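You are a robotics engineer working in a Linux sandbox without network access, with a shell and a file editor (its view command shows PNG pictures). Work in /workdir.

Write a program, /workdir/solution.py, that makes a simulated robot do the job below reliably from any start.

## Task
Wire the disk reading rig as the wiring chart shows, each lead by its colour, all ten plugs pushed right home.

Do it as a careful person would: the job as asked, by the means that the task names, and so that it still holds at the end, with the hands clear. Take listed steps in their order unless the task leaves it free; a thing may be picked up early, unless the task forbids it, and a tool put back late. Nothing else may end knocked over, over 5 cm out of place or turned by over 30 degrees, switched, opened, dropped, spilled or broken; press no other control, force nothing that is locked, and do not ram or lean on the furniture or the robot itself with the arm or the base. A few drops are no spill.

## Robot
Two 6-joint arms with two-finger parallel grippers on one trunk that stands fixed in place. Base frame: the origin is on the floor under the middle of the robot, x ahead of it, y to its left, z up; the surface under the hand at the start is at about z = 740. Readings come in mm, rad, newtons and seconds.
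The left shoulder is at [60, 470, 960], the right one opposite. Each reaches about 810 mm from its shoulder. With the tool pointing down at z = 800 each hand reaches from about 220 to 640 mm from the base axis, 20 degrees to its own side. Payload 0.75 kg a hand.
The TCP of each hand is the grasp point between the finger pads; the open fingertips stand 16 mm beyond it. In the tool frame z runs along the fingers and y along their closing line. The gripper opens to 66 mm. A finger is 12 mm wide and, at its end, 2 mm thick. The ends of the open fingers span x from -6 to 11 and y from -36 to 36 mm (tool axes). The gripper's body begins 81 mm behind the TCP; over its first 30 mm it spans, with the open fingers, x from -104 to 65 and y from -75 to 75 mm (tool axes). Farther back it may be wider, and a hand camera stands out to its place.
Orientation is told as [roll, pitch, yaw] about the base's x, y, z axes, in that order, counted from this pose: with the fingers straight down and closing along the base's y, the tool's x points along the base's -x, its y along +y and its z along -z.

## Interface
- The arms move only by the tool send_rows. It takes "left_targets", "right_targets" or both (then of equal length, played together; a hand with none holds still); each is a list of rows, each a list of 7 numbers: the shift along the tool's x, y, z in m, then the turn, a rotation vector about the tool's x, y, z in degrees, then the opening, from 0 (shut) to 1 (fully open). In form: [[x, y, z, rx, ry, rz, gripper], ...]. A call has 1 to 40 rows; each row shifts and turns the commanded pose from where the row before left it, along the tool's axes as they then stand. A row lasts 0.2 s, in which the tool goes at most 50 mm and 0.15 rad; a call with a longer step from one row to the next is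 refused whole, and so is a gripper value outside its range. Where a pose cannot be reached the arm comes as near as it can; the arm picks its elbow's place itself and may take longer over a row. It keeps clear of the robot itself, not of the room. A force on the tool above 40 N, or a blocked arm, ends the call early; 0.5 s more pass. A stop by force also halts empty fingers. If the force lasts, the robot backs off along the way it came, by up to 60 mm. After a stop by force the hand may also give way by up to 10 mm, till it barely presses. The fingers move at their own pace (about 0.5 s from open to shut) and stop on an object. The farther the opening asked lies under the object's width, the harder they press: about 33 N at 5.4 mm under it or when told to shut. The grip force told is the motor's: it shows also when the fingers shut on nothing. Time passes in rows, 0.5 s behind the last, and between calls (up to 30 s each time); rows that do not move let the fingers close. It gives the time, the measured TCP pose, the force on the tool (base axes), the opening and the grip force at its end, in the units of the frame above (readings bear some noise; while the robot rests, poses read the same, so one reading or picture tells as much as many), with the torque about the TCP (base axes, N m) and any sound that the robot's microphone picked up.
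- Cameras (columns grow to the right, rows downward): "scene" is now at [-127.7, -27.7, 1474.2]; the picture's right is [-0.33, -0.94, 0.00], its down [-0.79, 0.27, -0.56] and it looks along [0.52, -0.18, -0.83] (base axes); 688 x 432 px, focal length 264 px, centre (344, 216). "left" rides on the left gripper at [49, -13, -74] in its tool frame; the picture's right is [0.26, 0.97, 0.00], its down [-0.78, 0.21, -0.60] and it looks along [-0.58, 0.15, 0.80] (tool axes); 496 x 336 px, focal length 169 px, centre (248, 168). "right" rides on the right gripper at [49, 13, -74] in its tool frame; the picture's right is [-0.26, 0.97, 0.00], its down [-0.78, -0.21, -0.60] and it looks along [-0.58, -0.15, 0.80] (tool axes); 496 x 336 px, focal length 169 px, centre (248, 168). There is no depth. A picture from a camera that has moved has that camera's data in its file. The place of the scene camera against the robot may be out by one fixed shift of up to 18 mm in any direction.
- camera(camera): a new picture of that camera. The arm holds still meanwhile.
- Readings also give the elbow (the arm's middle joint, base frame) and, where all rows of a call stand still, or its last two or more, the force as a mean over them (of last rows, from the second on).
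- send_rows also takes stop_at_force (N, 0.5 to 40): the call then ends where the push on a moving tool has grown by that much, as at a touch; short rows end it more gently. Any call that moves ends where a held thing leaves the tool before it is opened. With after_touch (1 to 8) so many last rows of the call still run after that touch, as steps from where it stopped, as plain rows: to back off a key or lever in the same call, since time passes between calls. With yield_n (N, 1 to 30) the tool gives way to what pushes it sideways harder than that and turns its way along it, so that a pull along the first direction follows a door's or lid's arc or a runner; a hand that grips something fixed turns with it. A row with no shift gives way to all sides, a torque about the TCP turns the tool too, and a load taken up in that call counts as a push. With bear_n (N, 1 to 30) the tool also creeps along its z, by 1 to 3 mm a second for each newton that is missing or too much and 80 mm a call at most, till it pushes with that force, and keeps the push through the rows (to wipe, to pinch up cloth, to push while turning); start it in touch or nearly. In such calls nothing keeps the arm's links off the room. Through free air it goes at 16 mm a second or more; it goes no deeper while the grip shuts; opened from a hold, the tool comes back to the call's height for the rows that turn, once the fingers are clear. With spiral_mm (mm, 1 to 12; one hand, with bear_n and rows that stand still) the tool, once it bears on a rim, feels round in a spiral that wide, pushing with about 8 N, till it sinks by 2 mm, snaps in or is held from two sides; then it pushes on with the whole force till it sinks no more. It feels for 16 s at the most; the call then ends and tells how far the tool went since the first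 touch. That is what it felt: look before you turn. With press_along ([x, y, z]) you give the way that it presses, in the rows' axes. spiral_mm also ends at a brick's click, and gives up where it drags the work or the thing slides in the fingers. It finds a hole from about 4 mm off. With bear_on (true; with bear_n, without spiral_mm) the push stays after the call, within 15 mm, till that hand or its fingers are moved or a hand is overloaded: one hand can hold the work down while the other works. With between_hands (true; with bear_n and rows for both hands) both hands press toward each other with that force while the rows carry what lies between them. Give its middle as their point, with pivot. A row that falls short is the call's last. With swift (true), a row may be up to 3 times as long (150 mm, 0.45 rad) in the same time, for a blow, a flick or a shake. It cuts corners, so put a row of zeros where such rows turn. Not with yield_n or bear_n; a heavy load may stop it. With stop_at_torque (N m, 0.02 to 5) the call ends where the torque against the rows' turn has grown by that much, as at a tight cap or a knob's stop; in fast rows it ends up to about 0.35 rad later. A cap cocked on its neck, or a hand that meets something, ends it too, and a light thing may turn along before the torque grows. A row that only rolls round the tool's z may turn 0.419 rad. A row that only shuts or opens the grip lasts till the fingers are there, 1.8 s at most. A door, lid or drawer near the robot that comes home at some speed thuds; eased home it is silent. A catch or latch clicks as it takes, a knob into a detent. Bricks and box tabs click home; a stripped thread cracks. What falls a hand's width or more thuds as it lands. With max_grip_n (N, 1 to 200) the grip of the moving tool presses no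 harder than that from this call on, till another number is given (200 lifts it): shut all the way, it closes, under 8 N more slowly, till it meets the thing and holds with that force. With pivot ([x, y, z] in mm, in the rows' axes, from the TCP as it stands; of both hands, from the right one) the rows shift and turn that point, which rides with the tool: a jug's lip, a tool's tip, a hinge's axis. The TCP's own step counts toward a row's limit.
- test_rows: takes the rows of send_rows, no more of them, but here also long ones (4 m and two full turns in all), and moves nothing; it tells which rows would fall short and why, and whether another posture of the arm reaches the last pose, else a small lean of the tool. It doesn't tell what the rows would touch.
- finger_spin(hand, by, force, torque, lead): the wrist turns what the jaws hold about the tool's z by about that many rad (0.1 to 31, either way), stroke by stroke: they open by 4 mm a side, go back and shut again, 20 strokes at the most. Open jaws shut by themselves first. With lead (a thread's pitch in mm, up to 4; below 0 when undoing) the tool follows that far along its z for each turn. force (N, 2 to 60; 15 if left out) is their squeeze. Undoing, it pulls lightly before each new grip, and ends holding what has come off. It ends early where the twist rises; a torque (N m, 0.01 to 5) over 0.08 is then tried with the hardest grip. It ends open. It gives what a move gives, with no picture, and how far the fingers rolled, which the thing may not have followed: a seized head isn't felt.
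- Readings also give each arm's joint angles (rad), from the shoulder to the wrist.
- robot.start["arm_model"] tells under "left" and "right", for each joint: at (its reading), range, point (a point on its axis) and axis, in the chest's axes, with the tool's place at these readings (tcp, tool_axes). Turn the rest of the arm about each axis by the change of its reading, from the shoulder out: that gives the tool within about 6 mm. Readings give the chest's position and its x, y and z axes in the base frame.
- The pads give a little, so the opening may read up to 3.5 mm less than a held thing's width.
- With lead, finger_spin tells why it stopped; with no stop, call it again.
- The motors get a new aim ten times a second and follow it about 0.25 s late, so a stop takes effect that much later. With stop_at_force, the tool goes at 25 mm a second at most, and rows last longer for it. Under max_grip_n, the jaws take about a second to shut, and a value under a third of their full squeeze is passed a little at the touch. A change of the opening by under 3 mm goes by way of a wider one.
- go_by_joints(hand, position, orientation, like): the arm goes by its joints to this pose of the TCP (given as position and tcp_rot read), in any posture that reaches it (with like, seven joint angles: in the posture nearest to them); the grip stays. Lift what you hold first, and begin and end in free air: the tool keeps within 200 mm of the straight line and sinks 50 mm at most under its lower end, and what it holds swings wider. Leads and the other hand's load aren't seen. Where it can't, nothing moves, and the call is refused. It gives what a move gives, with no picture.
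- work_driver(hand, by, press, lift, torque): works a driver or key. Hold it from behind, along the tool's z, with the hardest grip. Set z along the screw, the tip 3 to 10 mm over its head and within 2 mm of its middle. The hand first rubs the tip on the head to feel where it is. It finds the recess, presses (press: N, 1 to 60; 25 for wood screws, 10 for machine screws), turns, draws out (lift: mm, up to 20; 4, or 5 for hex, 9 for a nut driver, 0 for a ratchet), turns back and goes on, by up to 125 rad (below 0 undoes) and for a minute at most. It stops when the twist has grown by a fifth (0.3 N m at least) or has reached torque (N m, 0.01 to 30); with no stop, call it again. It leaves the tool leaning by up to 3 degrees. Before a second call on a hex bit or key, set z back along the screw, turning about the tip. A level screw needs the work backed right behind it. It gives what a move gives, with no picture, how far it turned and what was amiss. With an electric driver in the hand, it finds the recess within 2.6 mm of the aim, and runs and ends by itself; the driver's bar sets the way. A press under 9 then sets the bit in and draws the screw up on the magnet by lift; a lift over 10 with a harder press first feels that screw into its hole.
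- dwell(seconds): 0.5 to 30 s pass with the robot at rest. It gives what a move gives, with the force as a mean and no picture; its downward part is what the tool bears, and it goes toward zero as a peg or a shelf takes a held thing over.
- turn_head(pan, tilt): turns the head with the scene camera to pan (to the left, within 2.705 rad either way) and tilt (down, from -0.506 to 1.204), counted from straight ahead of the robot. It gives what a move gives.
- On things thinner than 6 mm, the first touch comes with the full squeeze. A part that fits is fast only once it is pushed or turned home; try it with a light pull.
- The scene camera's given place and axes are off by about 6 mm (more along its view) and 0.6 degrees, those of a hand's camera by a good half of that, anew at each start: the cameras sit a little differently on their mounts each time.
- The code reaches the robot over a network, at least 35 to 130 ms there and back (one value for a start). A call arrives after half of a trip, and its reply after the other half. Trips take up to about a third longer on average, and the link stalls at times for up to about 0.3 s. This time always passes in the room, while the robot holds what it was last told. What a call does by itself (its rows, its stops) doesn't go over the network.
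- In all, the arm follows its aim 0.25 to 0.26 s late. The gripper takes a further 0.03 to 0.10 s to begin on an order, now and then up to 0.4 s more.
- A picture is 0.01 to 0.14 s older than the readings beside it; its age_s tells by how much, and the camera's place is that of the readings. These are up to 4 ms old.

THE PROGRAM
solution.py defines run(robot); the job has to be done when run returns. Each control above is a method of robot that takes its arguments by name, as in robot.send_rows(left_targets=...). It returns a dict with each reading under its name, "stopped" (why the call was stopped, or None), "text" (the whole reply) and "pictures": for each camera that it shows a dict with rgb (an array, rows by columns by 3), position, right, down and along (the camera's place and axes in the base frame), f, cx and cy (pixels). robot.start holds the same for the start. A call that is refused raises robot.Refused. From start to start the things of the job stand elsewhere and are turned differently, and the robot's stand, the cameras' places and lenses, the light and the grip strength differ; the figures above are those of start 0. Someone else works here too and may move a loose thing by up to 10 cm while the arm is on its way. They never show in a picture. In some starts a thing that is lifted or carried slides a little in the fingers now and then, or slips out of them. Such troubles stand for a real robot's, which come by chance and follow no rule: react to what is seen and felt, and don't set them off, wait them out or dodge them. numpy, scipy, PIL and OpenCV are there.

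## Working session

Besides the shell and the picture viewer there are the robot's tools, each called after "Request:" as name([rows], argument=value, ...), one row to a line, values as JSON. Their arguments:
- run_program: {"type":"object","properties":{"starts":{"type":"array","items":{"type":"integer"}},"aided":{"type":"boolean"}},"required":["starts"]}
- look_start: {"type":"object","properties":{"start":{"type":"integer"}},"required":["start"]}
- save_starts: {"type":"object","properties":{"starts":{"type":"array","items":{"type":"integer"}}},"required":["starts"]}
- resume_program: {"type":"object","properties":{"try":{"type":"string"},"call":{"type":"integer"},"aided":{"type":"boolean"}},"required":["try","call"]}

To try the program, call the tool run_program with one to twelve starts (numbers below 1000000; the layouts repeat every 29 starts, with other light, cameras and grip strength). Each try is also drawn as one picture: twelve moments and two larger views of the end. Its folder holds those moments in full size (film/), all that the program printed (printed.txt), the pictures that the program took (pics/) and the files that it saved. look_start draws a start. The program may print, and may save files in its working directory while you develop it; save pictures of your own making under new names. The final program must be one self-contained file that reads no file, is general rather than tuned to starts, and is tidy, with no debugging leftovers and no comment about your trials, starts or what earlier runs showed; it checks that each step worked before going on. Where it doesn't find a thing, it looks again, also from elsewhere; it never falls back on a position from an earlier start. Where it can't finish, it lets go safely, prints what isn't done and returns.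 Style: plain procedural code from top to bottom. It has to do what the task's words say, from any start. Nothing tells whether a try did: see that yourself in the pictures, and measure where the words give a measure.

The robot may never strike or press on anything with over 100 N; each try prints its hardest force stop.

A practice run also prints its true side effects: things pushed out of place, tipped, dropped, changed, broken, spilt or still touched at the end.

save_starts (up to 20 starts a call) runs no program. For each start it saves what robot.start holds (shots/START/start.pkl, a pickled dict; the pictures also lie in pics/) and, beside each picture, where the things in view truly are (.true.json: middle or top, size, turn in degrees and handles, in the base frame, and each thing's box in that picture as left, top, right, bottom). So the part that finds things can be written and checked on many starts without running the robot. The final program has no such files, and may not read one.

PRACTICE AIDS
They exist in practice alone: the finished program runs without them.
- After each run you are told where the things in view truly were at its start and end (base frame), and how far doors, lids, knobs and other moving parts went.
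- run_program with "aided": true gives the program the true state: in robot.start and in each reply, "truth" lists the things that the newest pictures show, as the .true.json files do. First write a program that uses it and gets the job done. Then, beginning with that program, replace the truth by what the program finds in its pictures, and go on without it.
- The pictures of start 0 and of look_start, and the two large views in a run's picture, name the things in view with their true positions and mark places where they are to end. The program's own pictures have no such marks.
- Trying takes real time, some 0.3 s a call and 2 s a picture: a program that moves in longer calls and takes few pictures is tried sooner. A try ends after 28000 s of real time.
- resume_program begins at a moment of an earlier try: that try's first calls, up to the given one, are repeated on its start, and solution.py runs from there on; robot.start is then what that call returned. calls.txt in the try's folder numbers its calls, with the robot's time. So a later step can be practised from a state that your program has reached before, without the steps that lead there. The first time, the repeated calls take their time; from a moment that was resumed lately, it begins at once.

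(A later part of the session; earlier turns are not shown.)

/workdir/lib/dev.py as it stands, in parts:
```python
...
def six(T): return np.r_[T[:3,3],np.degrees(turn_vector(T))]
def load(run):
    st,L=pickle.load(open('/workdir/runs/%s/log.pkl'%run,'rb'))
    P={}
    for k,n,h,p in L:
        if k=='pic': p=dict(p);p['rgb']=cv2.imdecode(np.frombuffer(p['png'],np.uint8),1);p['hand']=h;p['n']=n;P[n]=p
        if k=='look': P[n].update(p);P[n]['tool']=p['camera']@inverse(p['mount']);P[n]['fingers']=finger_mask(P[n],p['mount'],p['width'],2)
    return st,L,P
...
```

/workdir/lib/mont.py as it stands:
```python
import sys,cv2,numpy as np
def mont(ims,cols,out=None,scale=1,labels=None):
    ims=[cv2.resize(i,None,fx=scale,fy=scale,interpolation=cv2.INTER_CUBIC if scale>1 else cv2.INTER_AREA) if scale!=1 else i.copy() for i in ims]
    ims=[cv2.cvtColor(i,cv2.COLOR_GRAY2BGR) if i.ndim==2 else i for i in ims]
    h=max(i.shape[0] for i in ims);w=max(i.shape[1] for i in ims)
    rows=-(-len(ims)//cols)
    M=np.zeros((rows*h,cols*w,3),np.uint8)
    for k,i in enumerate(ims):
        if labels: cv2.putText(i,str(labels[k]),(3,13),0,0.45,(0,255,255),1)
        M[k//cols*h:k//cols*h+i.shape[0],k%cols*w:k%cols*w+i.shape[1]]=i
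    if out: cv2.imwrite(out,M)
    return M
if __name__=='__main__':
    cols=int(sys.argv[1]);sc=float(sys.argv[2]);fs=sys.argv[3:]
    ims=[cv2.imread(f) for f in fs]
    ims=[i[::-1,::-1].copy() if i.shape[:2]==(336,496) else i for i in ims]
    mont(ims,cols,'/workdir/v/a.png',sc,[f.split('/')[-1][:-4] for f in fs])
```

```bash
cd /workdir && cat seg.sh tr.sh; cat s7.py s9.py s6.py s10.py; cat lib/trace.py
```

```text
#!/bin/bash
awk -v a=$2 -v b=$3 '{n=substr($1,2)+0; if(n>=a&&n<=b)print}' runs/$1/trace.txt | grep -vE "${4:-  look|lying_plugs}" | cut -c1-${W:-170}
#!/bin/bash
# notable lines of traces
for r in "$@"; do echo "== $r"; grep -E 'FAILED|NONE|MOVE|SLID|NOSNAP|REPRESS|pop|thud|left the|out of reach|limit|real ' runs/$r/trace.txt | cut -c1-${W:-150} | awk '{k=$0; sub(/^[^]]*\]/,"",k); if(k!=p)print; p=k}' | head -${N:-25}; done
exec(open('lib/dev.py').read())
ims=[];lab=[]
for a in sys.argv[1:]:
    if 'start' in a: run=a;st,L,P=load(run);continue
    k=min(P,key=lambda m:abs(m-int(a)));ims.append(up(P[k]['rgb'])[96:,98:398]);lab.append('%s %d'%(run[9:],k))
mont(ims,4,'v/a.png',1.2,lab)
exec(open('lib/dev.py').read())
ims=[];lab=[]
for a in sys.argv[1:]:
    if 'start' in a: run=a;st,L,P=load(run);continue
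    k=min(P,key=lambda m:abs(m-int(a)));p=P[k];im=cv2.resize(p['rgb'],None,fx=1.4,fy=1.4,interpolation=cv2.INTER_CUBIC)
    for c in PLUGS:
        for T,q in lying_plugs(p,c)[:2]:
            s=study(p,c,T)
            for u in project(p,apply(inverse(p['camera']),course_of(s)[::3])): cv2.circle(im,tuple(map(int,(u+.5)*1.4)),1,(255,0,255),-1)
    ims.append(up(im));lab.append('%s %d'%(run[9:],k))
mont(ims,2,'v/a.png',1,lab)
exec(open('lib/dev.py').read())
np.set_printoptions(precision=0)
run,n='019_start76',131
job,(seen,socks,others,spots,places),P=replay(run,'choose_move',n)
whole=study(P[n],seen.colour,seen.plug);print(whole.plain*10)
for k in (13,28):
    t=time.time();r=choose_move(job,seen,socks,others,cable_grips(whole,0,k),places);print('  move',r and (r[0].name,_h(r[1]),six(r[3])),'%.1fs'%(time.time()-t))
ims=[]
for k in (22,24,53,80,82,129,131):
    k=min(P,key=lambda m:abs(m-k));p=P[k];im=cv2.resize(p['rgb'],None,fx=2,fy=2,interpolation=cv2.INTER_CUBIC)
    if k>100:
        s=study(p,seen.colour,seen.plug)
        for u in project(p,apply(inverse(p['camera']),course_of(s)[::3])): cv2.circle(im,tuple(map(int,(u+.5)*2)),1,(255,0,255),-1)
    ims.append(up(im)[240:,300:680])
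mont(ims,4,'v/a.png',1)
exec(open('lib/dev.py').read())
np.set_printoptions(precision=0)
def make_move(job,seen,move):
    print('  move',seen.colour,six(seen.plug),move and (move[0].name,_h(move[1]),six(move[3])));return False
for run,n,ov,c in (('018_start14',76,74,'black'),('018_start15',68,66,'black'),('018_start43',98,96,'black'),('018_start15',371,367,'blue')):
    job,(pairs,others,w),P=replay(run,'choose_grip',n)
    overview=lambda *a:P[ov]
    survey=lambda job,col,k:sorted([study(P[ov],col,T) for T,q in lying_plugs(P[ov],col)[:2]],key=lambda s:-s.plug[1,3])
    loose=sorted([study(P[ov],col,T) for col,T in others if col==c],key=lambda s:-s.plug[1,3])
    t=time.time();print(run,untangle(job,loose,others),time.time()-t)


# ---- development tracing (appended to experiments only)
import pickle as _pk, time as _time, re as _re
np.set_printoptions(suppress=True,precision=1,linewidth=250)
LOG=[];_OUT=open('trace.txt','w');_N=[0];_T=[0.];_D=[0]
def six(T): return np.r_[T[:3,3],np.degrees(turn_vector(T))]
def deg(v): return np.r_[v[:3],np.degrees(v[3:])]
def _s(x):
    if isinstance(x,np.ndarray): return _re.sub(' +',' ',str(six(x) if x.shape==(4,4) else x))
    if isinstance(x,SimpleNamespace): return x.name[0].upper()
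    if isinstance(x,dict): return 'pic%s'%x.get('call')
    if isinstance(x,(list,tuple)): return '' if x and isinstance(x[-1],SimpleNamespace) else '('+', '.join(map(_s,x))+')'
    if isinstance(x,(float,np.floating)): return '%.2f'%x
    return str(x)
def note(*a): print('[%d %.0fs]'%(_N[0],_T[0]),*map(_s,a),file=_OUT,flush=True)
class _Proxy:
    def __init__(s,r): s.r=r;s.start=r.start;s.Refused=r.Refused;s.truth=r.start.get('truth')
    def __getattr__(s,n):
        def call(**k):
            r=getattr(s.r,n)(**k);_N[0]+=1;_T[0]=r.get('time_s',_T[0])
            if n=='camera':
                s.truth=r.get('truth');r['pictures'][k['camera']]['call']=_N[0]
                p=dict(r['pictures'][k['camera']]);p['png']=cv2.imencode('.png',p.pop('rgb'))[1].tobytes();p['truth']=s.truth;LOG.append(('pic',_N[0],k['camera'],p))
            else:
                LOG.append((n,_N[0],k,{a:b for a,b in r.items() if a not in('pictures','truth')}))
                ex=[l.replace('; the commanded pose is now the measured one','').replace('it sank and bears again, or is held from two sides','sank') for l in r['text'].split('\n') if not l.startswith(('time_s','left_','right_','chest','head pan','left joints allow','right joints allow','stops so far'))]
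                if ex: note('  REPLY',' | '.join(ex))
            return r
        return call
_look=look
def look(arm,*a,**k):
    before=true_pose(arm);p=_look(arm,*a,**k)
    LOG.append(('look',_N[0],arm.name,dict(camera=p['camera'],located=p['located'],mount=arm.mount,width=arm.width,read=arm.read,joints=arm.joints,before=before,rig=arm.rig,aim=arm.aim)))
    note('  look' if p['located'] else '  UNLOCATED',arm,true_pose(arm)@pose(axes=DOWN),'jump',deg(difference(true_pose(arm),before)))
    return p
_send=send
def send(arm,aims,**k):
    r=_send(arm,aims,**k);LOG.append(('send',_N[0],arm.name,dict(aim=arm.aim,read=arm.read,joints=arm.joints,aimed=solve_joints(arm,arm.aim,arm.joints),force=arm.force,width=arm.width,true=None if arm.rig is None else true_pose(arm))))
    if np.linalg.norm(arm.force)>14 and not k: note('  FORCE',arm,arm.force)
    return r
def _wrap(name,show):
    if name not in globals(): return
    f=globals()[name]
    def g(*a,**k):
        n=_N[0];pre=true_pose(a[0]) if getattr(a[0],'rig',None) is not None else None
        r=f(*a,**k);t=show(r,pre,*a,**k)
        if t is not None: note(name,*t)
        clean=lambda x:(getattr(x,'name',None) or (set(x.filled) if hasattr(x,'filled') else (x.colour,x.plug,x.picture.get('call')))) if isinstance(x,SimpleNamespace) else x.get('call') if isinstance(x,dict) else [clean(y) for y in x] if isinstance(x,(list,tuple)) else None if isinstance(x,_Proxy) else x
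        LOG.append(('f:'+name,_N[0],n,(clean(a),clean(r))))
        return r
    globals()[name]=g
_wrap('fit_mount',lambda r,p,*a:r)
_wrap('find_rig',lambda r,p,*a:r)
_xy=lambda T:six(T)[[0,1,5]]
_h=lambda h:'tilt %d back %d'%(round(np.degrees(np.arccos(min(1,-h[2,2])))),round(np.linalg.norm(apply(h,(0,0,16))[:2])))
_wrap('lying_plugs',lambda r,p,pic,c,*a:(pic,c,[(_xy(T),q) for T,q in r]) if r else None)
_wrap('survey',lambda r,p,j,c,n:(c,n,[(_xy(x.plug),x.picture,'cover %d'%cover(x),len(x.cable)) for x in r],'' if len(r)==n else 'FAILED') if n else None)
_wrap('choose_grip',lambda r,p,j,*a:('NONE',) if r is None else (r[0].colour,r[2],_h(r[3]),'open %d'%r[4],'lift %.1f'%(apply(r[0].plug@r[3],(5.2,0,16))[2]),_xy(r[0].plug),r[1]))
_wrap('choose_move',lambda r,p,j,x,*a:(x.colour,'MOVE',_xy(x.plug),'NONE') if r is None else (x.colour,'MOVE',_xy(x.plug),r[0],_h(r[1]),_xy(r[3])))
_wrap('choose_rake',lambda r,p,j,x,*a:(x.colour,'MOVE rake',_xy(x.plug),'NONE') if r is None else (x.colour,'MOVE rake',_xy(x.plug),r[0],[t@pose((0,0,16),DOWN) for t in r[1]]))
_wrap('choose_swing',lambda r,p,j,u,*a:(u[0].colour,'MOVE swing',[_xy(x.plug) for x in u],'NONE') if r is None else (u[0].colour,'MOVE swing',[_xy(x.plug) for x in u],r[0],[_xy(t@pose((0,0,16),DOWN)) for t in r[1]]))
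_wrap('cable_aside',lambda r,p,*a:('FAILED',) if r is None else (r,))
_wrap('lies_under',lambda r,p,x,c,*a:(x.colour,c,a,x.picture) if r else None)
_wrap('links_to_pull',lambda r,p,j,x:(r,len(x.cable)))
_wrap('travel',lambda r,p,arm,goal,*a:None if r else ('FAILED',arm,goal@pose(axes=DOWN),joints_for(arm,goal)))
_wrap('reach',lambda r,p,arm,goal,*a:None if r else ('FAILED',arm,goal@pose(axes=DOWN),tip_error(arm,goal),arm.force,arm.width))
_wrap('settle',lambda r,p,arm,goal,*a:('' if r else 'FAILED',apply(p,(0,0,16))-apply(goal,(0,0,16)),'->',apply(true_pose(arm),(0,0,16))-apply(goal,(0,0,16))))
_wrap('grip',lambda r,p,arm,c,plug,hold,*a:(c,'FAILED' if r is None else hold@r,'width',arm.width,_F[0],'q',arm.joints[2:5]))
_wrap('check_hold',lambda r,p,arm,c,held:('FAILED' if r is None else inverse(held)@r,'SLID' if r is not None and apart(r,held)>3 else '',np.array([f[1] for f in _F[5::-1]])*10))
def _ps(r,p,arm,held,*a,**k):
    s=min(LEAD_OF,key=lambda s:apart(home(s),p@held))
    return (s,'from',(inverse(home(s))@p@held@pose((PLUGS[LEAD_OF[s]][4],0,0)))[:3,3],'to',(inverse(home(s))@true_pose(arm)@held)[:3,3],arm.force,arm.width,arm,'' if r else 'NOSNAP')
_wrap('push',_ps)
_wrap('plug_in',lambda r,p,arm,held,s,*a:(s,'OK' if r else 'FAILED'))
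_wrap('in_socket',lambda r,p,pic,s:(s,'empty' if r is None else inverse(home(s))@r,_F[0]))
_wrap('untwist',lambda r,p,*a:('MOVE',r))
_wrap('set_down',lambda r,p,*a:())
_wrap('press_home',lambda r,p,j,s:('REPRESS',s,s in j.home))
_F=[None];_fp=fit_plug
def fit_plug(*a,**k):
    r=_fp(*a,**k);_F.insert(0,r[1:]);return r
_run=run
def run(robot):
    t=_time.time()
    try: _run(_Proxy(robot))
    finally:
        note('real',round(_time.time()-t),'cpu',round(_time.process_time()))
        _pk.dump((robot.start,LOG),open('log.pkl','wb'))
```

```bash
cd /workdir && W=150 ./seg.sh 022_start72 400 620 'view_from|note_socket' | head -120
```

```text
[401 595s]   look L [-168.4 221.9 144.6 -0.7 -16.5 -0.6] jump [ 0.1 0.5 0.6 -0.2 0.1 -0.2]
[401 595s] lying_plugs pic401 yellow (([-129.8 258.4 66.4], 0.51))
[401 595s] survey yellow 1 (([-129.8 258.4 66.4], pic401, cover 0, 12)) 
[401 595s] choose_grip yellow L tilt 18 back 15 open 28 lift 2.0 [-129.8 258.4 66.4] switch 2
[403 598s]   look L [-104.2 281.8 140.7 -0.1 -15.9 0.3] jump [ 0.8 -0.5 -0.2 0.3 0.3 0. ]
[403 598s] in_socket switch 2 empty (1.00, 0.00)
[406 602s]   UNLOCATED L [-140.1 239.7 42.5 10.3 -16. 66. ] jump [-0.5 -0.1 -0.2 -0.2 -0.2 0.1]
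[408 604s]   UNLOCATED L [-139.2 242. 20.8 10. -16.1 65.1] jump [-0. -0. -0. -0. -0. 0.]
[409 605s] settle  [-0.6 0.5 1.8] -> [ 0.2 0.6 -0.1]
[410 606s] grip yellow [-0.6 0. 0.1 0. 0.1 0. ] width 13.00 (1.00, 0.88) q [ 2. -0.5 0.7]
[415 615s]   look L [-47.5 283.4 51.9 0.3 -18. -0.4] jump [-0.7 -0.2 0.2 0.4 0.1 -0.1]
[415 615s] check_hold [ 1.1 0.5 0.8 -0.2 0. 0.4]  [9.2 9.1 9. 9.2 9.3 4.1]
[419 622s]   REPLY the left tool went since the first touch: [5.9, 0.1, 0.1] | heard: snap | stopped in row 2 (left hand): sank
[419 622s] push switch 2 from [-1.6 -0.1 -0.5] to [ 1.3 -0.2 -0.5] [-1.3 0.1 7.3] 12.80 L 
[419 622s] plug_in switch 2 OK
[422 625s]   look L [-40.7 282.2 95.8 0.5 -16.1 -0.6] jump [ 0.5 -0. -0.2 -0.1 -0. -0. ]
[422 625s] in_socket switch 2 [ 1.1 -0.2 0. -0.5 -0. -0.4] (1.00, 0.98)
[424 627s]   look L [-54.9 283.3 99.5 -0. -16. 0. ] jump [ 0.1 -0. -0.1 -0. 0.1 0. ]
[424 627s] in_socket switch 2 [ 1.4 -0.3 0. -0.6 -0.3 -0.4] (1.00, 0.98)
[426 628s]   look L [-52.5 160.6 98.3 0.2 -16.8 0.2] jump [-0.1 0.1 -0.1 -0.1 -0.2 -0. ]
[426 628s] in_socket dock DATA [ 0.3 -0.4 0. -0.2 0.3 -0.1] (1.00, 0.98)
[428 630s]   look L [-54.5 84.4 98.6 -0. -16.3 0.1] jump [-0.1 0.2 -0.1 -0.2 -0. 0.1]
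[428 630s] in_socket computer NET [ 0.8 -0.8 0. -0.4 -0.4 -1.1] (1.00, 0.90)
[430 632s]   look L [-56.3 47.2 97.8 0.1 -16.3 -0.1] jump [-0.1 0. -0.2 0.1 -0. 0. ]
[430 632s] in_socket computer FAST [ 0.7 -0.4 0. -0.3 -0.1 -0.8] (1.00, 0.86)
[432 633s]   look L [-55.2 -34.8 97.3 0.4 -15.6 0. ] jump [ 0.5 0.3 0.2 -0.1 0.1 0.1]
[432 633s] in_socket computer VIDEO [ 0.5 -0.5 0. -0.1 -0.3 -0.3] (1.00, 0.76)
[434 635s]   look L [-54.6 -80.5 96. 0.4 -26.3 -0. ] jump [-0. 0.2 0.5 0.1 -0.2 0.1]
[434 635s] in_socket computer 19 V [ 0.7 -0.1 0. 0. -0.1 -0.3] (1.00, 0.77)
[436 636s]   look L [ -94.9 -112.9 95.2 -0. -26.1 -0.2] jump [-0.1 0.2 0. -0.1 0.1 0. ]
[436 636s] in_socket screen VIDEO empty (0.62, 0.58)
[438 638s]   look L [-75.8 -96. 89. 0.7 -25.6 -0.3] jump [ 0.1 0.1 -0.1 -0. 0. -0. ]
[438 638s] in_socket screen VIDEO empty (0.35, 0.12)
[442 646s]   look R [-113.3 -190.9 138.3 -0.7 -29.2 0.4] jump [ 0.1 0.1 -0.3 -0.1 -0.2 0.1]
[444 648s]   look R [ -54.6 -189. 93.7 -0.3 -15.4 0.2] jump [-0. 0.2 0.1 0. 0.2 0.1]
[444 648s] in_socket screen VIDEO empty (0.77, 0.42)
[446 649s]   look R [ -55.8 -204.4 91. -0.8 -15.3 0.2] jump [ 0.2 0. -0.2 -0. 0. -0. ]
[446 649s] in_socket screen 12 V [ 0.5 -0.4 0. -0.3 0.2 -0.7] (1.00, 1.00)
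[448 651s]   look R [ -56.2 -263.2 96.6 0.2 -15.7 -0.2] jump [-0.2 0.1 -0.1 0. -0.2 0. ]
[448 651s] in_socket supply 19 V [ 0.4 -0.6 0. 0.1 -0. -1.3] (1.00, 0.75)
[450 652s]   look R [ -56.7 -297.3 98.7 0.1 -15.8 -0. ] jump [ 0.1 -0.1 0.3 0. 0.1 0.1]
[450 652s] in_socket supply 12 V [ 0.7 -0.2 0. 0.1 -0.1 -0.2] (1.00, 0.96)
[452 654s]   look R [-104.7 -151.2 141.2 -0.1 -16.5 0.1] jump [ 0. -0.2 -0.1 -0.1 -0. -0.1]
[454 656s]   look R [-108.5 -109.3 140.6 0.1 -16.1 -0.2] jump [-0.4 0.3 0. 0.1 0. 0. ]
[456 658s]   look R [-109.1 -221.4 138.5 -0.4 -15.9 0. ] jump [ 0.4 0. -0.3 -0.1 -0. -0. ]
[458 660s]   look R [-239.1 -108.9 141.7 -0.1 -16.7 -0. ] jump [ 0.1 -0. 0.3 -0. 0. -0.1]
[462 667s]   look L [-109.3 190.9 147.9 -0.2 -30.1 -0.4] jump [-0.2 -1. -0.4 -0. -0.2 -0.3]
[464 670s]   look L [-111.4 1.5 136.7 0.4 -15.6 -0.1] jump [-0. 0.2 0.4 -0. 0.1 0.2]
[468 678s]   look R [-110.7 -190.7 141.7 -0.4 -29.6 0.3] jump [-0. -0.1 -0.1 0.1 -0.2 0. ]
[470 679s]   look R [-241.1 -222.2 137.5 -0.4 -15.7 0.4] jump [-0. -0. 0.1 -0. 0.1 0. ]
[472 682s]   look R [-105.8 -329.2 140.4 -0.1 -15.5 -0.1] jump [ 0.2 -0.1 -0. -0. 0.2 0.1]
[476 688s]   look L [-108.7 189.7 149.4 0.1 -30.1 -0.4] jump [ 0. -0.2 -0.2 0.1 -0. -0.1]
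[478 691s]   look L [-239.6 0.4 139.6 0.4 -16.2 0.3] jump [ 0.1 0.2 0.4 -0.4 0.1 0. ]
[482 698s]   look R [-111.5 -192.7 145.5 -0.7 -30. -0.3] jump [-0.2 -0. 0.1 0.1 -0.3 -0.1]
[484 701s]   look R [-238.6 -331. 141.2 -0.2 -15.9 0.2] jump [-0.3 0. 0.2 -0.2 0.2 0.2]
[488 706s]   look L [-111.4 191.6 147.6 0.4 -30. -0.1] jump [-0. 0.2 -0.7 0.3 -0.1 -0. ]
[490 709s]   look L [-108.9 110.1 138.7 0.4 -15.5 0.2] jump [-0.4 -0.3 0.5 0. 0. 0.2]
[492 711s]   look L [-239. 109.6 141.4 0.1 -16.2 -0. ] jump [ 0. -0.2 0.3 -0.2 0.2 -0.2]
[492 711s] lying_plugs pic492 grey (([-16.6 164. 1.6], 0.21))
[494 713s]   look L [-103.1 162.9 138.9 -0.2 -15.9 -0. ] jump [ 0.5 0.2 -0.6 0.2 0. 0.1]
[496 715s]   look L [-113.3 220.3 138.8 0.2 -15.7 0.1] jump [-0.2 -0.2 0.3 0.1 -0. 0. ]
[498 717s]   look L [-239.2 219.2 142.4 -0.3 -16.9 -0.1] jump [ 0.1 0.8 -0.2 -0.4 -0.1 -0.1]
[500 719s]   look L [-109.9 332.2 137.5 -0.1 -15.8 -0.3] jump [-0.2 -0.3 -0.1 0.4 -0.2 -0.1]
[502 721s]   look L [-239.9 326.8 140.6 -0.4 -16.4 0.6] jump [ 0.3 -0.1 0. -0.1 0. 0.1]
[502 721s] survey grey 1 (([-16.6 164. 1.6], pic492, cover 10, 28)) 
[502 721s] choose_grip NONE
[504 725s]   look L [-150.3 160.6 172.1 0.2 0.2 -0.2] jump [-0.6 0.4 0.5 -0.1 0. 0.1]
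[504 725s] lies_under grey blue (18) pic504
[504 725s] links_to_pull 28 28
[504 725s] choose_move grey MOVE [-16.6 164. 1.6] L tilt 20 back 144 [-135. -16. 1.6]
[507 745s]   UNLOCATED L [-156.1 115.2 41.5 13. -17.1 72.3] jump [ 0.4 -0.3 -0.4 0. 0.1 -0.1]
[507 745s] cable_aside 1.00
[509 747s]   UNLOCATED L [-156.6 116.7 18.3 12.8 -17.2 72. ] jump [ 0. -0. -0. 0. 0. -0.]
[509 747s] cable_aside 4.00
[510 748s] settle  [ 3.5 -0.4 1.2] -> [ 2.8 -0.2 1.4]
[511 749s] grip grey [-2.7 0.1 -2.4 -0. 0.4 -0.1] width 2.80 (1.00, 0.35) q [ 1.7 -0.3 1. ]
[513 754s]   REPLY heard: pop, pop
[514 756s] set_down
[519 764s]   look L [-54.6 -81.8 99.2 -0.2 -26.1 0.3] jump [-0.1 0.3 0. 0. -0.2 0.1]
[519 764s] in_socket computer 19 V [ 1. 0.2 0. 0. -0.1 -0.1] (1.00, 0.81)
[521 765s]   look L [-58.5 -36.8 90.5 0.3 -15. -0.1] jump [ 0.1 0.2 -0.3 0. 0.2 -0.1]
[521 765s] in_socket computer VIDEO [ 0.5 -0.4 0. -0.2 -0.4 -0.3] (1.00, 0.84)
[523 767s]   look L [-57.9 45.8 93.5 -0.1 -15.3 -0.2] jump [-0.2 -0.7 -0. -0. -0.1 0. ]
[523 767s] in_socket computer FAST empty (1.00, 0.00)
[525 768s]   look L [-54.7 82.3 96.6 -0.2 -15.7 0. ] jump [ 0. 0.1 0. -0. 0.1 -0.1]
[525 768s] in_socket computer FAST empty (0.81, 0.00)
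[527 770s]   look L [-54.8 12.6 103.2 -0.4 -16.4 0.2] jump [0.3 0.3 0.3 0.1 0. 0.1]
[527 770s] in_socket computer FAST empty (1.00, 0.00)
[531 778s]   look R [-109.2 -190.3 143.1 -0.6 -29.8 -0.2] jump [ 0.3 0.3 -0.2 0.2 -0.2 -0.1]
[533 780s]   look R [ -53.1 -204. 95.7 -0.2 -15.5 0. ] jump [0.1 0.1 0. 0. 0.3 0.1]
[533 780s] in_socket screen 12 V [ 0.5 -0.4 0. -0.3 0.4 -0.9] (1.00, 0.97)
[537 787s]   look L [-109.7 188.9 148.2 -0. -30.1 -0.4] jump [-0.4 -0.4 -0.1 0.1 -0. -0. ]
[539 789s]   look L [-55.9 85.8 96.2 -0. -15.7 0.1] jump [-0.1 0. -0.1 -0.1 -0.1 -0. ]
[539 789s] in_socket computer NET [ 1.3 -0.8 0. -0.4 -0.5 -2.4] (1.00, 0.88)
[543 797s]   look R [-109.5 -189.9 146.2 -0.6 -30.2 0.3] jump [-0.1 -0.1 0. -0. -0.2 -0.1]
[545 798s]   look R [ -57.3 -263.1 96.5 -0.1 -15.8 0.4] jump [-0.2 0.2 0.1 -0. 0. 0.2]
[545 798s] in_socket supply 19 V [ 0.1 0.4 0. -0. 0. 0.1] (1.00, 0.88)
[549 806s]   look L [-108. 190.3 148.5 0.1 -30.1 0.2] jump [ 0.2 0. -0.3 0.1 0.1 -0.1]
[551 808s]   look L [-56.6 159.4 96.4 -0.1 -15.9 -0. ] jump [-0. -0.1 0.1 0. 0.1 -0. ]
[551 808s] in_socket dock DATA empty (1.00, 0.00)
[553 809s]   look L [-55.9 195.1 95.3 0.3 -15.3 0.2] jump [0.2 0.1 0.1 0. 0.1 0.1]
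[553 809s] in_socket dock DATA empty (0.77, 0.00)
[555 811s]   look L [-54.5 123.6 98.9 0.2 -16.1 -0.2] jump [-0. 0.2 -0.1 -0.1 0.1 -0. ]
[555 811s] in_socket dock DATA empty (1.00, 0.00)
[557 813s]   look L [-175. -14. 140.3 -0.1 -16.7 0. ] jump [-0.1 0.2 0.8 -0.2 -0.1 0.1]
[559 815s]   look L [-238.2 0.5 138. 0.6 -16.1 0.1] jump [ 0.3 -0.7 0.1 0.1 0.1 0. ]
[561 817s]   look L [-110.5 0.4 138.7 -0.1 -15.8 -0.1] jump [-0.4 0.2 -0.5 0. -0.2 -0. ]
[563 820s]   look L [-236.8 -110.2 140.3 -0.2 -16.3 0.1] jump [ 0.7 0.2 -0.1 -0.3 -0. 0.1]
[565 822s]   look L [-111. -110.6 138.9 0.4 -25.9 0. ] jump [-0.5 0.3 0.6 0.2 -0.1 0. ]
[567 826s]   look L [-241.3 108.6 140.8 -0.3 -16.2 0.1] jump [-0.4 -0.2 -0.2 -0.1 0.1 -0.1]
[569 828s]   look L [-109.5 109.5 140.4 -0.3 -15.7 0.2] jump [ 0.5 -0.1 -0.9 0.1 -0.1 -0. ]
[573 835s]   look R [-108.4 -190.1 143.8 -0.8 -30.1 0.1] jump [ 0. 0.1 -0.3 0. -0. -0.1]
[575 837s]   look R [-237. -223.8 139.3 -0.3 -15.9 -0. ] jump [ 0.2 -0.5 -0. 0. 0. -0.1]
[577 839s]   look R [-110.4 -219.7 138.8 0. -15.9 -0. ] jump [-0. 0.1 -0.2 -0. -0.1 0.1]
[581 846s]   look L [-108.5 189.8 148. 0.1 -29.7 0. ] jump [-0.3 -0.2 0.6 0.1 0. 0. ]
[583 847s]   look L [-236. 222.8 141.8 -0.2 -16.5 0.3] jump [ 0.4 0.3 0.1 -0.3 0. 0. ]
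[585 850s]   look L [-109.2 219.2 139.8 0.3 -15.9 0.2] jump [-0.1 -0.5 -0. 0.3 0.1 0. ]
[589 856s]   look R [-109.1 -190.4 147.4 -0.4 -29.7 -0. ] jump [-0. 0.1 0.3 0.1 0. -0.1]
[591 859s]   look R [-239.2 -329. 141.2 -0.1 -16.1 0. ] jump [-0.3 -0.1 0.3 -0.1 0.2 0. ]
[593 861s]   look R [-109.2 -331.9 137.3 0.3 -15.5 0.1] jump [ 0.7 0. 0.1 0. -0. -0. ]
```

```bash
cd /workdir && grep -E 'screen VIDEO' runs/022_start72/trace.txt | cut -c1-150; python3 s7.py 022_start72 436 438 444 446 452 454 492 504
```

```text
[250 385s] choose_grip grey R tilt 27 back 15 open 34 lift 2.0 [ -70.9 -151.6 -27.3] screen VIDEO
[255 395s] in_socket screen VIDEO empty (1.00, 0.16)
[271 416s] push screen VIDEO from [-1.8 -0.4 -1. ] to [ 0.3 0.1 -0.1] [-0.6 2.1 0.9] 19.80 R 
[271 416s] plug_in screen VIDEO OK
[274 419s] in_socket screen VIDEO [ 0.4 0.8 0. 0.6 -0.6 0.9] (1.00, 0.80)
[436 636s] in_socket screen VIDEO empty (0.62, 0.58)
[438 638s] in_socket screen VIDEO empty (0.35, 0.12)
[444 648s] in_socket screen VIDEO empty (0.77, 0.42)
[708 1016s] in_socket screen VIDEO empty (0.60, 0.58)
[710 1018s] in_socket screen VIDEO empty (0.37, 0.11)
[716 1028s] in_socket screen VIDEO [ 0.4 -0.3 0. 0. -0. -0.2] (0.75, 0.74)
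```

View /workdir/v/a.png

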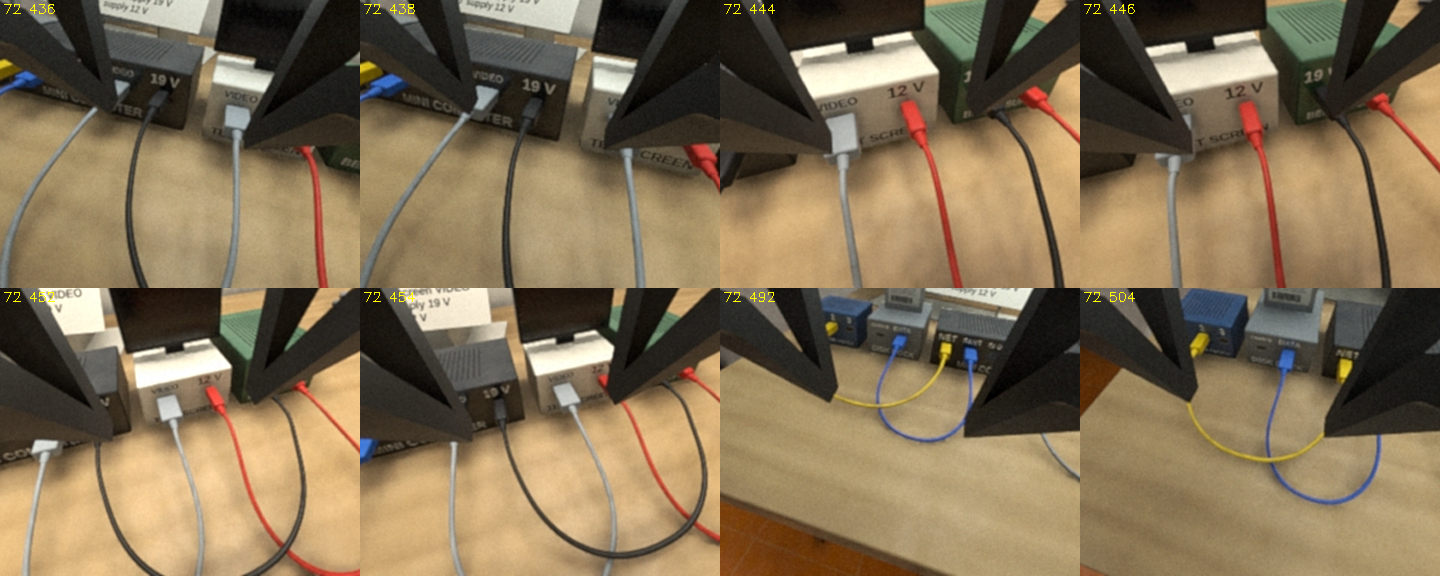

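```bash
cd /workdir && cat > t.py <<'E'
import re,glob
for f in sorted(glob.glob('runs/0[12][0-9]_*/trace.txt')):
    if f<'runs/016': continue
    L=open(f).read().split('\n');q={}
    for l in L:
        m=re.search(r'lying_plugs (pic\d+) (\w+) (.*)',l)
        if m:
            for a,b in re.findall(r'\(\[([^\]]*)\], ([\d.]+)\)',m[3]): q[m[1],m[2],tuple(a.split())]=float(b)
        m=re.search(r'survey (\w+) (\d) (.*)',l)
        if m:
            for a,p in re.findall(r'\(\[([^\]]*)\], (pic\d+)',m[3]):
                v=q.get((p,m[1],tuple(a.split())))
                if v is None or v<0.36: print(f[5:-10],l[:12],m[1],a,p,v)
            if 'FAILED' in l: print(f[5:-10],l[:80])
E
python3 t.py; grep -h 'in_socket' runs/02[02]_*/trace.txt | grep empty | grep -vE '\((1.00|0.9.), 0.[012]' | cut -c1-100 | head -40
```

```text
019_start44 [326 465s] s yellow -67.9 115.7 0.2 pic324 0.34
019_start65 [239 357s] s black -173.2 -185.9 -116.7 pic235 0.33
019_start65 [435 642s] s yellow -91.8 107.8 -8.8 pic433 0.34
020_start45 [293 458s] s grey -129. -32.1 54.3 pic289 0.34
020_start45 [321 501s] s grey -124.7 -32.6 52.9 pic317 0.35
020_start45 [372 585s] s grey -172.2 -21.4 72.7 pic372 0.34
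020_start45 [400 632s] s grey -168.8 -25.9 70.7 pic400 0.33
020_start45 [714 1112s]  grey -148.7 -83.3 68.4 pic710 0.31
020_start45 [742 1156s]  grey -141.1 -82. 61.7 pic738 0.34
020_start45 [1013 1585s] grey -165.1 -44.1 57.7 pic1013 0.35
022_start67 [200 301s] s blue -99.6 -9.5 -30.5 pic196 0.35
022_start72 [502 721s] s grey -16.6 164. 1.6 pic492 0.21
022_start72 [601 872s] survey grey 1 () FAILED
022_start72 [613 884s] s blue -126.1 40.7 43.4 pic611 0.31
022_start72 [613 884s] s blue -113.8 31. 40.4 pic613 0.32
[209 312s] in_socket computer 19 V empty (0.68, 0.00)
[88 140s] in_socket screen 12 V empty (0.00, 0.00)
[186 286s] in_socket screen VIDEO empty (0.00, 0.00)
[170 261s] in_socket computer VIDEO empty (0.34, 0.14)
[196 302s] in_socket computer VIDEO empty (0.30, 0.00)
[241 374s] in_socket computer VIDEO empty (0.20, 0.05)
[267 414s] in_socket computer VIDEO empty (0.23, 0.14)
[314 492s] in_socket computer VIDEO empty (0.00, 0.00)
[342 537s] in_socket computer VIDEO empty (0.00, 0.00)
[393 622s] in_socket computer VIDEO empty (0.35, 0.00)
[421 669s] in_socket computer VIDEO empty (0.00, 0.00)
[470 753s] in_socket computer VIDEO empty (0.00, 0.00)
[632 977s] in_socket computer VIDEO empty (0.82, 0.05)
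[673 1032s] in_socket computer VIDEO empty (0.00, 0.00)
[735 1147s] in_socket computer VIDEO empty (0.00, 0.00)
[782 1235s] in_socket computer VIDEO empty (0.33, 0.14)
[808 1273s] in_socket computer VIDEO empty (0.78, 0.04)
[857 1353s] in_socket computer VIDEO empty (0.00, 0.00)
[885 1396s] in_socket computer VIDEO empty (0.00, 0.00)
[929 1467s] in_socket computer VIDEO empty (0.00, 0.00)
[957 1509s] in_socket computer VIDEO empty (0.00, 0.00)
[995 1569s] in_socket computer VIDEO empty (0.79, 0.05)
[183 287s] in_socket screen VIDEO empty (0.00, 0.00)
[386 600s] in_socket screen VIDEO empty (0.63, 0.56)
[388 602s] in_socket screen VIDEO empty (0.38, 0.18)
[402 586s] in_socket screen VIDEO empty (0.65, 0.61)
[404 588s] in_socket screen VIDEO empty (0.46, 0.25)
[449 639s] in_socket screen VIDEO empty (0.61, 0.61)
[451 640s] in_socket screen VIDEO empty (0.46, 0.22)
[111 169s] in_socket screen 12 V empty (0.79, 0.00)
[216 336s] in_socket computer 19 V empty (0.22, 0.06)
[436 636s] in_socket screen VIDEO empty (0.62, 0.58)
[438 638s] in_socket screen VIDEO empty (0.35, 0.12)
[444 648s] in_socket screen VIDEO empty (0.77, 0.42)
[525 768s] in_socket computer FAST empty (0.81, 0.00)
[553 809s] in_socket dock DATA empty (0.77, 0.00)
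[708 1016s] in_socket screen VIDEO empty (0.60, 0.58)
[710 1018s] in_socket screen VIDEO empty (0.37, 0.11)
```

```bash
cd /workdir && W=150 ./seg.sh 022_start102 55 330 '  look|lying_plugs|UNLOC|settle|cable_aside|set_down|check_hold|REPLY|push' | head -120
```

```text
[58 86s] plug_in screen 12 V OK
[61 89s] in_socket screen 12 V [ 0.2 -0.5 0. -0.3 0.1 -0.7] (1.00, 1.00)
[67 95s] survey black 2 (([-39.3 -58.2 -7.1], pic65, cover 0, 7), ([ -46.5 -110.7 -9.4], pic67, cover 0, 15)) 
[69 101s] lies_under black grey () pic69
[71 103s] survey grey 2 (([-101.2 37.1 20.9], pic71, cover 0, 3), ([-80.8 -13. 17.4], pic71, cover 0, 12)) 
[71 103s] lies_under grey black () pic69
[71 103s] choose_move grey MOVE [-80.8 -13. 17.4] NONE
[71 103s] choose_move black MOVE [ -46.5 -110.7 -9.4] R tilt 20 back 15 [ -70. -170.7 -9.4]
[78 116s] grip black [ 1. 0. -0.6 0. -0.1 0. ] width 10.90 (1.00, 0.96) q [ 1.5 -0.5 0.8]
[83 125s] untwist MOVE True
[88 130s] survey black 2 (([-38.9 -58. -9.2], pic88, cover 0, 3), ([ -75.1 -179.2 -32.8], pic88, cover 0, 3)) 
[90 134s] lies_under black grey () pic90
[92 136s] survey grey 2 (([-101. 37.1 20.8], pic92, cover 0, 3), ([-80.8 -13.3 17.9], pic92, cover 0, 12)) 
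[92 136s] lies_under grey black () pic90
[92 136s] choose_move grey MOVE [-80.8 -13.3 17.9] NONE
[92 136s] choose_move black MOVE [ -75.1 -179.2 -32.8] R tilt 20 back 15 [ -70. -254.2 0. ]
[99 152s] grip black [ 0.3 0. -0.1 0. -0.3 0. ] width 10.90 (1.00, 0.93) q [ 1.7 -0.5 0.8]
[104 162s] untwist MOVE True
[107 165s] survey black 2 (([-38.2 -54.2 21.4], pic107, cover 0, 4), ([ -77.7 -266.7 -31.8], pic107, cover 0, 5)) 
[109 169s] lies_under black grey () pic109
[111 171s] survey grey 2 (([-101.1 37.5 23.5], pic111, cover 0, 3), ([-75. -53.8 21.5], pic111, cover 0, 13)) 
[111 171s] lies_under grey black () pic109
[111 171s] choose_move grey MOVE [-75. -53.8 21.5] NONE
[111 171s] choose_move black MOVE [ -77.7 -266.7 -31.8] R tilt 20 back 15 [-135. -326.7 -31.8]
[118 185s] grip black [ 0.8 0. 0.1 0. -0.1 0. ] width 10.90 (1.00, 0.84) q [ 2. -0.6 0.6]
[123 194s] untwist MOVE True
[126 198s] survey black 2 (([-41.2 -54.9 34.2], pic126, cover 0, 14), ([-148.1 -332.4 -64.6], pic126, cover 0, 9)) 
[128 202s] lies_under black grey () pic128
[132 207s] survey grey 2 (([-101.1 37.4 31.4], pic132, cover 0, 11), ([-75.8 -62.3 33.8], pic132, cover 0, 21)) 
[132 207s] lies_under grey black () pic128
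[132 207s] choose_move grey MOVE [-75.8 -62.3 33.8] NONE
[132 207s] choose_move black MOVE [-148.1 -332.4 -64.6] NONE
[132 207s] untwist MOVE False
[132 207s] choose_grip black R tilt 24 back 15 open 19 lift 2.0 [-148.1 -332.4 -64.6] supply 19 V
[134 216s] in_socket supply 19 V empty (1.00, 0.07)
[141 225s] grip black [ 0.4 0. 0.3 0. -0.1 0. ] width 10.90 (1.00, 0.83) q [ 2.2 -0.6 0.7]
[156 246s] plug_in supply 19 V OK
[159 249s] in_socket supply 19 V [ 0.6 0.7 0. -0. 0.3 0.9] (1.00, 0.84)
[161 251s] survey black 1 (([-41.2 -54.8 35.9], pic161, cover 0, 28)) 
[161 251s] choose_grip black R tilt 21 back 11 open 25 lift 2.0 [-41.2 -54.8 35.9] computer 19 V
[163 256s] in_socket computer 19 V empty (1.00, 0.00)
[165 258s] links_to_pull 28 24
[165 258s] choose_move grey MOVE [-75.9 -63.4 33.4] R tilt 10 back 63 [-90. -33.4 33.4]
[174 272s] grip grey [-0.8 -2.1 -1.7 -0.1 0.2 -0.3] width 3.10 (0.53, 0.76) q [ 1.7 -0.1 0.6]
[182 284s] survey black 1 (([-58.8 -33.8 43.8], pic182, cover 0, 28)) 
[182 284s] choose_grip black R tilt 24 back 11 open 19 lift 4.7 [-58.8 -33.8 43.8] computer 19 V
[184 288s] in_socket computer 19 V empty (1.00, 0.00)
[186 291s] links_to_pull 28 26
[186 291s] choose_move grey MOVE [-86.4 -38.9 47.6] R tilt 10 back 57 [-110. -23.9 45. ]
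[192 303s] grip grey [ 0.6 -0.7 -1. 0.1 0.2 0.2] width 3.10 (0.64, 0.78) q [ 1.6 -0. 0.7]
[202 317s] survey black 1 (([-79.9 -33.6 38.2], pic202, cover 1, 28)) 
[202 317s] choose_grip NONE
[204 321s] links_to_pull 28 28
[204 321s] choose_move black MOVE [-79.9 -33.6 38.2] R tilt 10 back 90 [-90. -78.6 38.2]
[211 333s] grip black [-1. 0.3 -0.3 -0.1 -0.2 0.3] width 3.30 (1.00, 0.26) q [ 1.7 -0. 0.6]
[221 347s] survey black 1 (([-89.4 -82.6 38. ], pic221, cover 0, 5)) 
[221 347s] choose_grip NONE
[223 350s] links_to_pull 28 23
[223 350s] choose_move grey MOVE [-115.8 -78.9 52.6] R tilt 10 back 51 [ -70. -123.9 52.6]
[231 362s] grip grey [-1.3 0.3 -1.7 -0.1 0.2 -0.2] width 3.10 (0.83, 0.58) q [ 1.8 -0. 0.6]
[241 378s] survey black 1 (([ -41.5 -143. 12.3], pic241, cover 0, 13)) 
[241 378s] choose_grip NONE
[241 378s] choose_rake black MOVE rake [ -41.5 -143. 12.3] R ([ -35.1 -128.9 7.1 -7. -27.4 -28.1], [ -76.8 -170.7 7.1 -7. -27.4 -28.1])
[255 398s] survey black 1 (([ -58.5 -186.8 -23.3], pic255, cover 0, 12)) 
[255 398s] choose_grip black R tilt 39 back 15 open 19 lift 2.0 [ -58.5 -186.8 -23.3] computer 19 V
[257 401s] in_socket computer 19 V empty (1.00, 0.04)
[264 410s] grip black [-0.1 0. -0.5 0. 0.2 0. ] width 10.90 (1.00, 0.86) q [ 1.8 -1.1 0.8]
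[274 426s] plug_in computer 19 V OK
[277 429s] in_socket computer 19 V [ 1. -0.3 0. -0.1 0.2 -0.1] (1.00, 0.78)
[283 436s] survey grey 2 (([-133.2 -8.5 62.8], pic283, cover 0, 27), ([-68.9 -13.9 68.3], pic279, cover 0, 24)) 
[285 439s] choose_grip grey R tilt 27 back 15 open 34 lift 2.0 [-68.9 -13.9 68.3] screen VIDEO
[287 442s] in_socket screen VIDEO empty (1.00, 0.00)
[293 451s] grip grey [0.1 0. 0.3 0. 0. 0. ] width 20.10 (1.00, 0.40) q [1.5 0.4 0.5]
[302 468s] plug_in screen VIDEO OK
[305 472s] in_socket screen VIDEO [ 1. 0.3 0. 0.7 0.3 -0.2] (1.00, 0.92)
[311 479s] survey grey 1 (([-132.7 -4.5 72.2], pic311, cover 0, 7)) 
[311 479s] choose_grip grey R tilt 21 back 15 open 34 lift 2.0 [-132.7 -4.5 72.2] computer VIDEO
[313 483s] in_socket computer VIDEO empty (1.00, 0.05)
[321 494s] grip grey [ 0.6 0. 0.1 0. -0.1 0. ] width 19.90 (1.00, 0.85) q [1.6 0.2 0.5]
[330 510s] plug_in computer VIDEO OK
```

```bash
cd /workdir && timeout 300 python3 s9.py 022_start102 69 90 109 128
```

```text
(no output)
```

View /workdir/v/a.png

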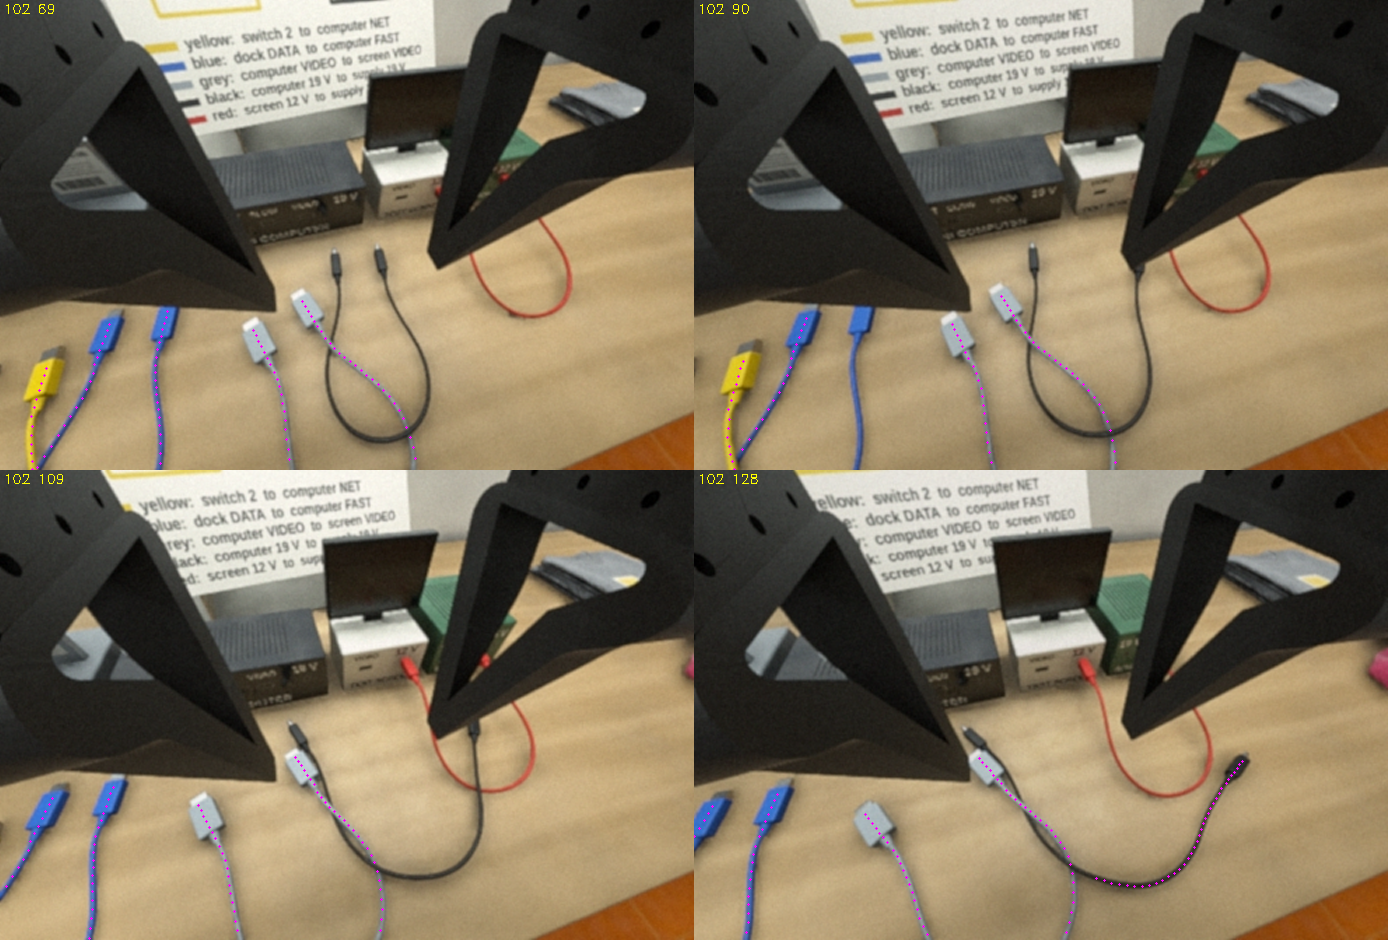

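```bash
cd /workdir && cat lib/dev.py lib/ed.py; cat > t.py <<'E'
exec(open('lib/dev.py').read())
np.set_printoptions(precision=0)
run='022_start102'
st,L,P=load(run)
for e in L:
    if e[0]=='f:choose_move' and e[1] in(71,92,111): print(e[1],e[3][0][1][0],len(e[3][0][4]),[(round(c,1),six(p)[[0,1,5]]) for c,p in e[3][0][5]][:8])
E
timeout 300 python3 t.py
```

```text
import glob,sys,pickle,json,time
sys.path.insert(0,'/workdir/lib')
for _f in sorted(glob.glob('/workdir/src/*.py')): exec(compile(open(_f).read(),_f,'exec'))
from mont import mont
from plot import plot
np.set_printoptions(suppress=True,precision=2,linewidth=170)
def rd(r,h): return pose(r[h+'_position'],Rotation.from_euler('xyz',r[h+'_tcp_rot']).as_matrix()@np.diag([-1.,1,-1]))
def six(T): return np.r_[T[:3,3],np.degrees(turn_vector(T))]
def load(run):
    st,L=pickle.load(open('/workdir/runs/%s/log.pkl'%run,'rb'))
    P={}
    for k,n,h,p in L:
        if k=='pic': p=dict(p);p['rgb']=cv2.imdecode(np.frombuffer(p['png'],np.uint8),1);p['hand']=h;p['n']=n;P[n]=p
        if k=='look': P[n].update(p);P[n]['tool']=p['camera']@inverse(p['mount']);P[n]['fingers']=finger_mask(P[n],p['mount'],p['width'],2)
    return st,L,P
def up(im): return np.ascontiguousarray(im[::-1,::-1,::-1])
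def crop(p,T,c,size=80,k=3,img=None,extra=()):
    u=np.round(project(p,apply(inverse(p['camera'])@T,(-16,0,0))))
    im=cv2.resize(cv2.getRectSubPix(p['rgb'] if img is None else img,(size+1,size+1),tuple(map(float,u))),None,fx=k,fy=k,interpolation=cv2.INTER_CUBIC)
    for TT,col in [(T,(255,0,255))]+[(e,(0,255,0)) for e in extra]:
        o=outline_points(p,TT,plug_parts(c))[0][::2];o=o[~behind_fingers(p,apply(TT,o))]
        for q in project(p,apply(inverse(p['camera'])@TT,np.r_[o,[(PLUGS[c][4],0,0)]])): cv2.circle(im,tuple(map(int,(q-u+size/2+.5)*k)),int(k>3),col,-1)
    return up(im)
def replay(run,fn,n):
    """job and args of a logged planner call at call number n"""
    st,L,P=load(run);rb=SimpleNamespace(start=st)
    e=[e for e in L if e[0]=='f:'+fn and e[1]==n][0];a=list(e[3][0])
    job=SimpleNamespace(arms=[new_arm(rb,h) for h in HANDS],filled=a[0] or set(),hints={})
    rig=[x[3]['rig'] for x in L if x[0]=='look'][0]
    for arm in job.arms:
        arm.rig=rig;lk=[x[3] for x in L if x[0]=='look' and x[2]==arm.name]
        k=min([x for x in L if x[0]=='look' and x[2]==arm.name],key=lambda x:abs(x[1]-n))[3]
        arm.error[6:9]=(k['camera']@inverse(k['mount']))[:3,3]-(inverse(rig)@k['read'])[:3,3]
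    def un(x):
        if isinstance(x,(list,tuple)):
            if len(x)==3 and isinstance(x[0],str) and isinstance(x[2],int): return study(P[x[2]],x[0],x[1])
            return [un(y) for y in x]
        return x
    return job,un(a[1:]),P
_h=lambda h:'%d/%d'%(round(np.degrees(np.arccos(min(1,-h[2,2])))),round(np.linalg.norm(apply(h,(0,0,16))[:2])))
def sub(path, old, new, n=1):
    path='/workdir/'+path
    s=open(path).read()
    assert s.count(old)==n, (path, old, s.count(old))
    open(path,'w').write(s.replace(old,new))
J='src/h_job.py'
71 grey 6 []
71 black 6 [(np.float64(1.5), array([ -70., -171.,   -9.])), (np.float64(1.5), array([ -70., -171.,    0.])), (np.float64(1.7), array([ -90., -171.,   -9.])), (np.float64(1.7), array([ -90., -171.,    0.])), (np.float64(1.9), array([ -70., -171.,  -20.])), (np.float64(1.9), array([-110., -171.,    0.])), (np.float64(1.9), array([-110., -171.,   -9.])), (np.float64(2.0), array([ -90., -171.,  -20.]))]
92 grey 6 []
92 black 6 [(np.float64(1.9), array([ -70., -239.,    0.])), (np.float64(2.1), array([ -70., -254.,    0.])), (np.float64(2.1), array([ -90., -254.,    0.])), (np.float64(2.2), array([ -70., -254.,  -20.])), (np.float64(2.3), array([ -90., -239.,    0.])), (np.float64(2.4), array([-110., -254.,    0.])), (np.float64(2.5), array([ -70., -239.,   20.])), (np.float64(2.5), array([-110., -254.,  -20.]))]
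111 grey 6 [(np.float64(1.9), array([ -70., -129.,   20.])), (np.float64(1.9), array([ -70., -129.,   22.])), (np.float64(2.1), array([ -90., -129.,   22.])), (np.float64(2.2), array([ -70., -144.,    0.])), (np.float64(2.2), array([ -70., -144.,   20.])), (np.float64(2.2), array([ -70., -144.,   22.])), (np.float64(2.2), array([ -90., -129.,   20.])), (np.float64(2.2), array([ -90., -144.,    0.]))]
111 black 6 [(np.float64(2.4), array([-110., -327.,    0.])), (np.float64(2.4), array([-135., -327.,    0.])), (np.float64(2.4), array([-135., -327.,  -32.])), (np.float64(2.5), array([-135., -327.,  -20.])), (np.float64(2.9), array([-110., -327.,   20.])), (np.float64(3.0), array([-135., -327.,   20.])), (np.float64(3.1), array([ -90., -327.,    0.])), (np.float64(3.1), array([ -90., -327.,   20.]))]
```

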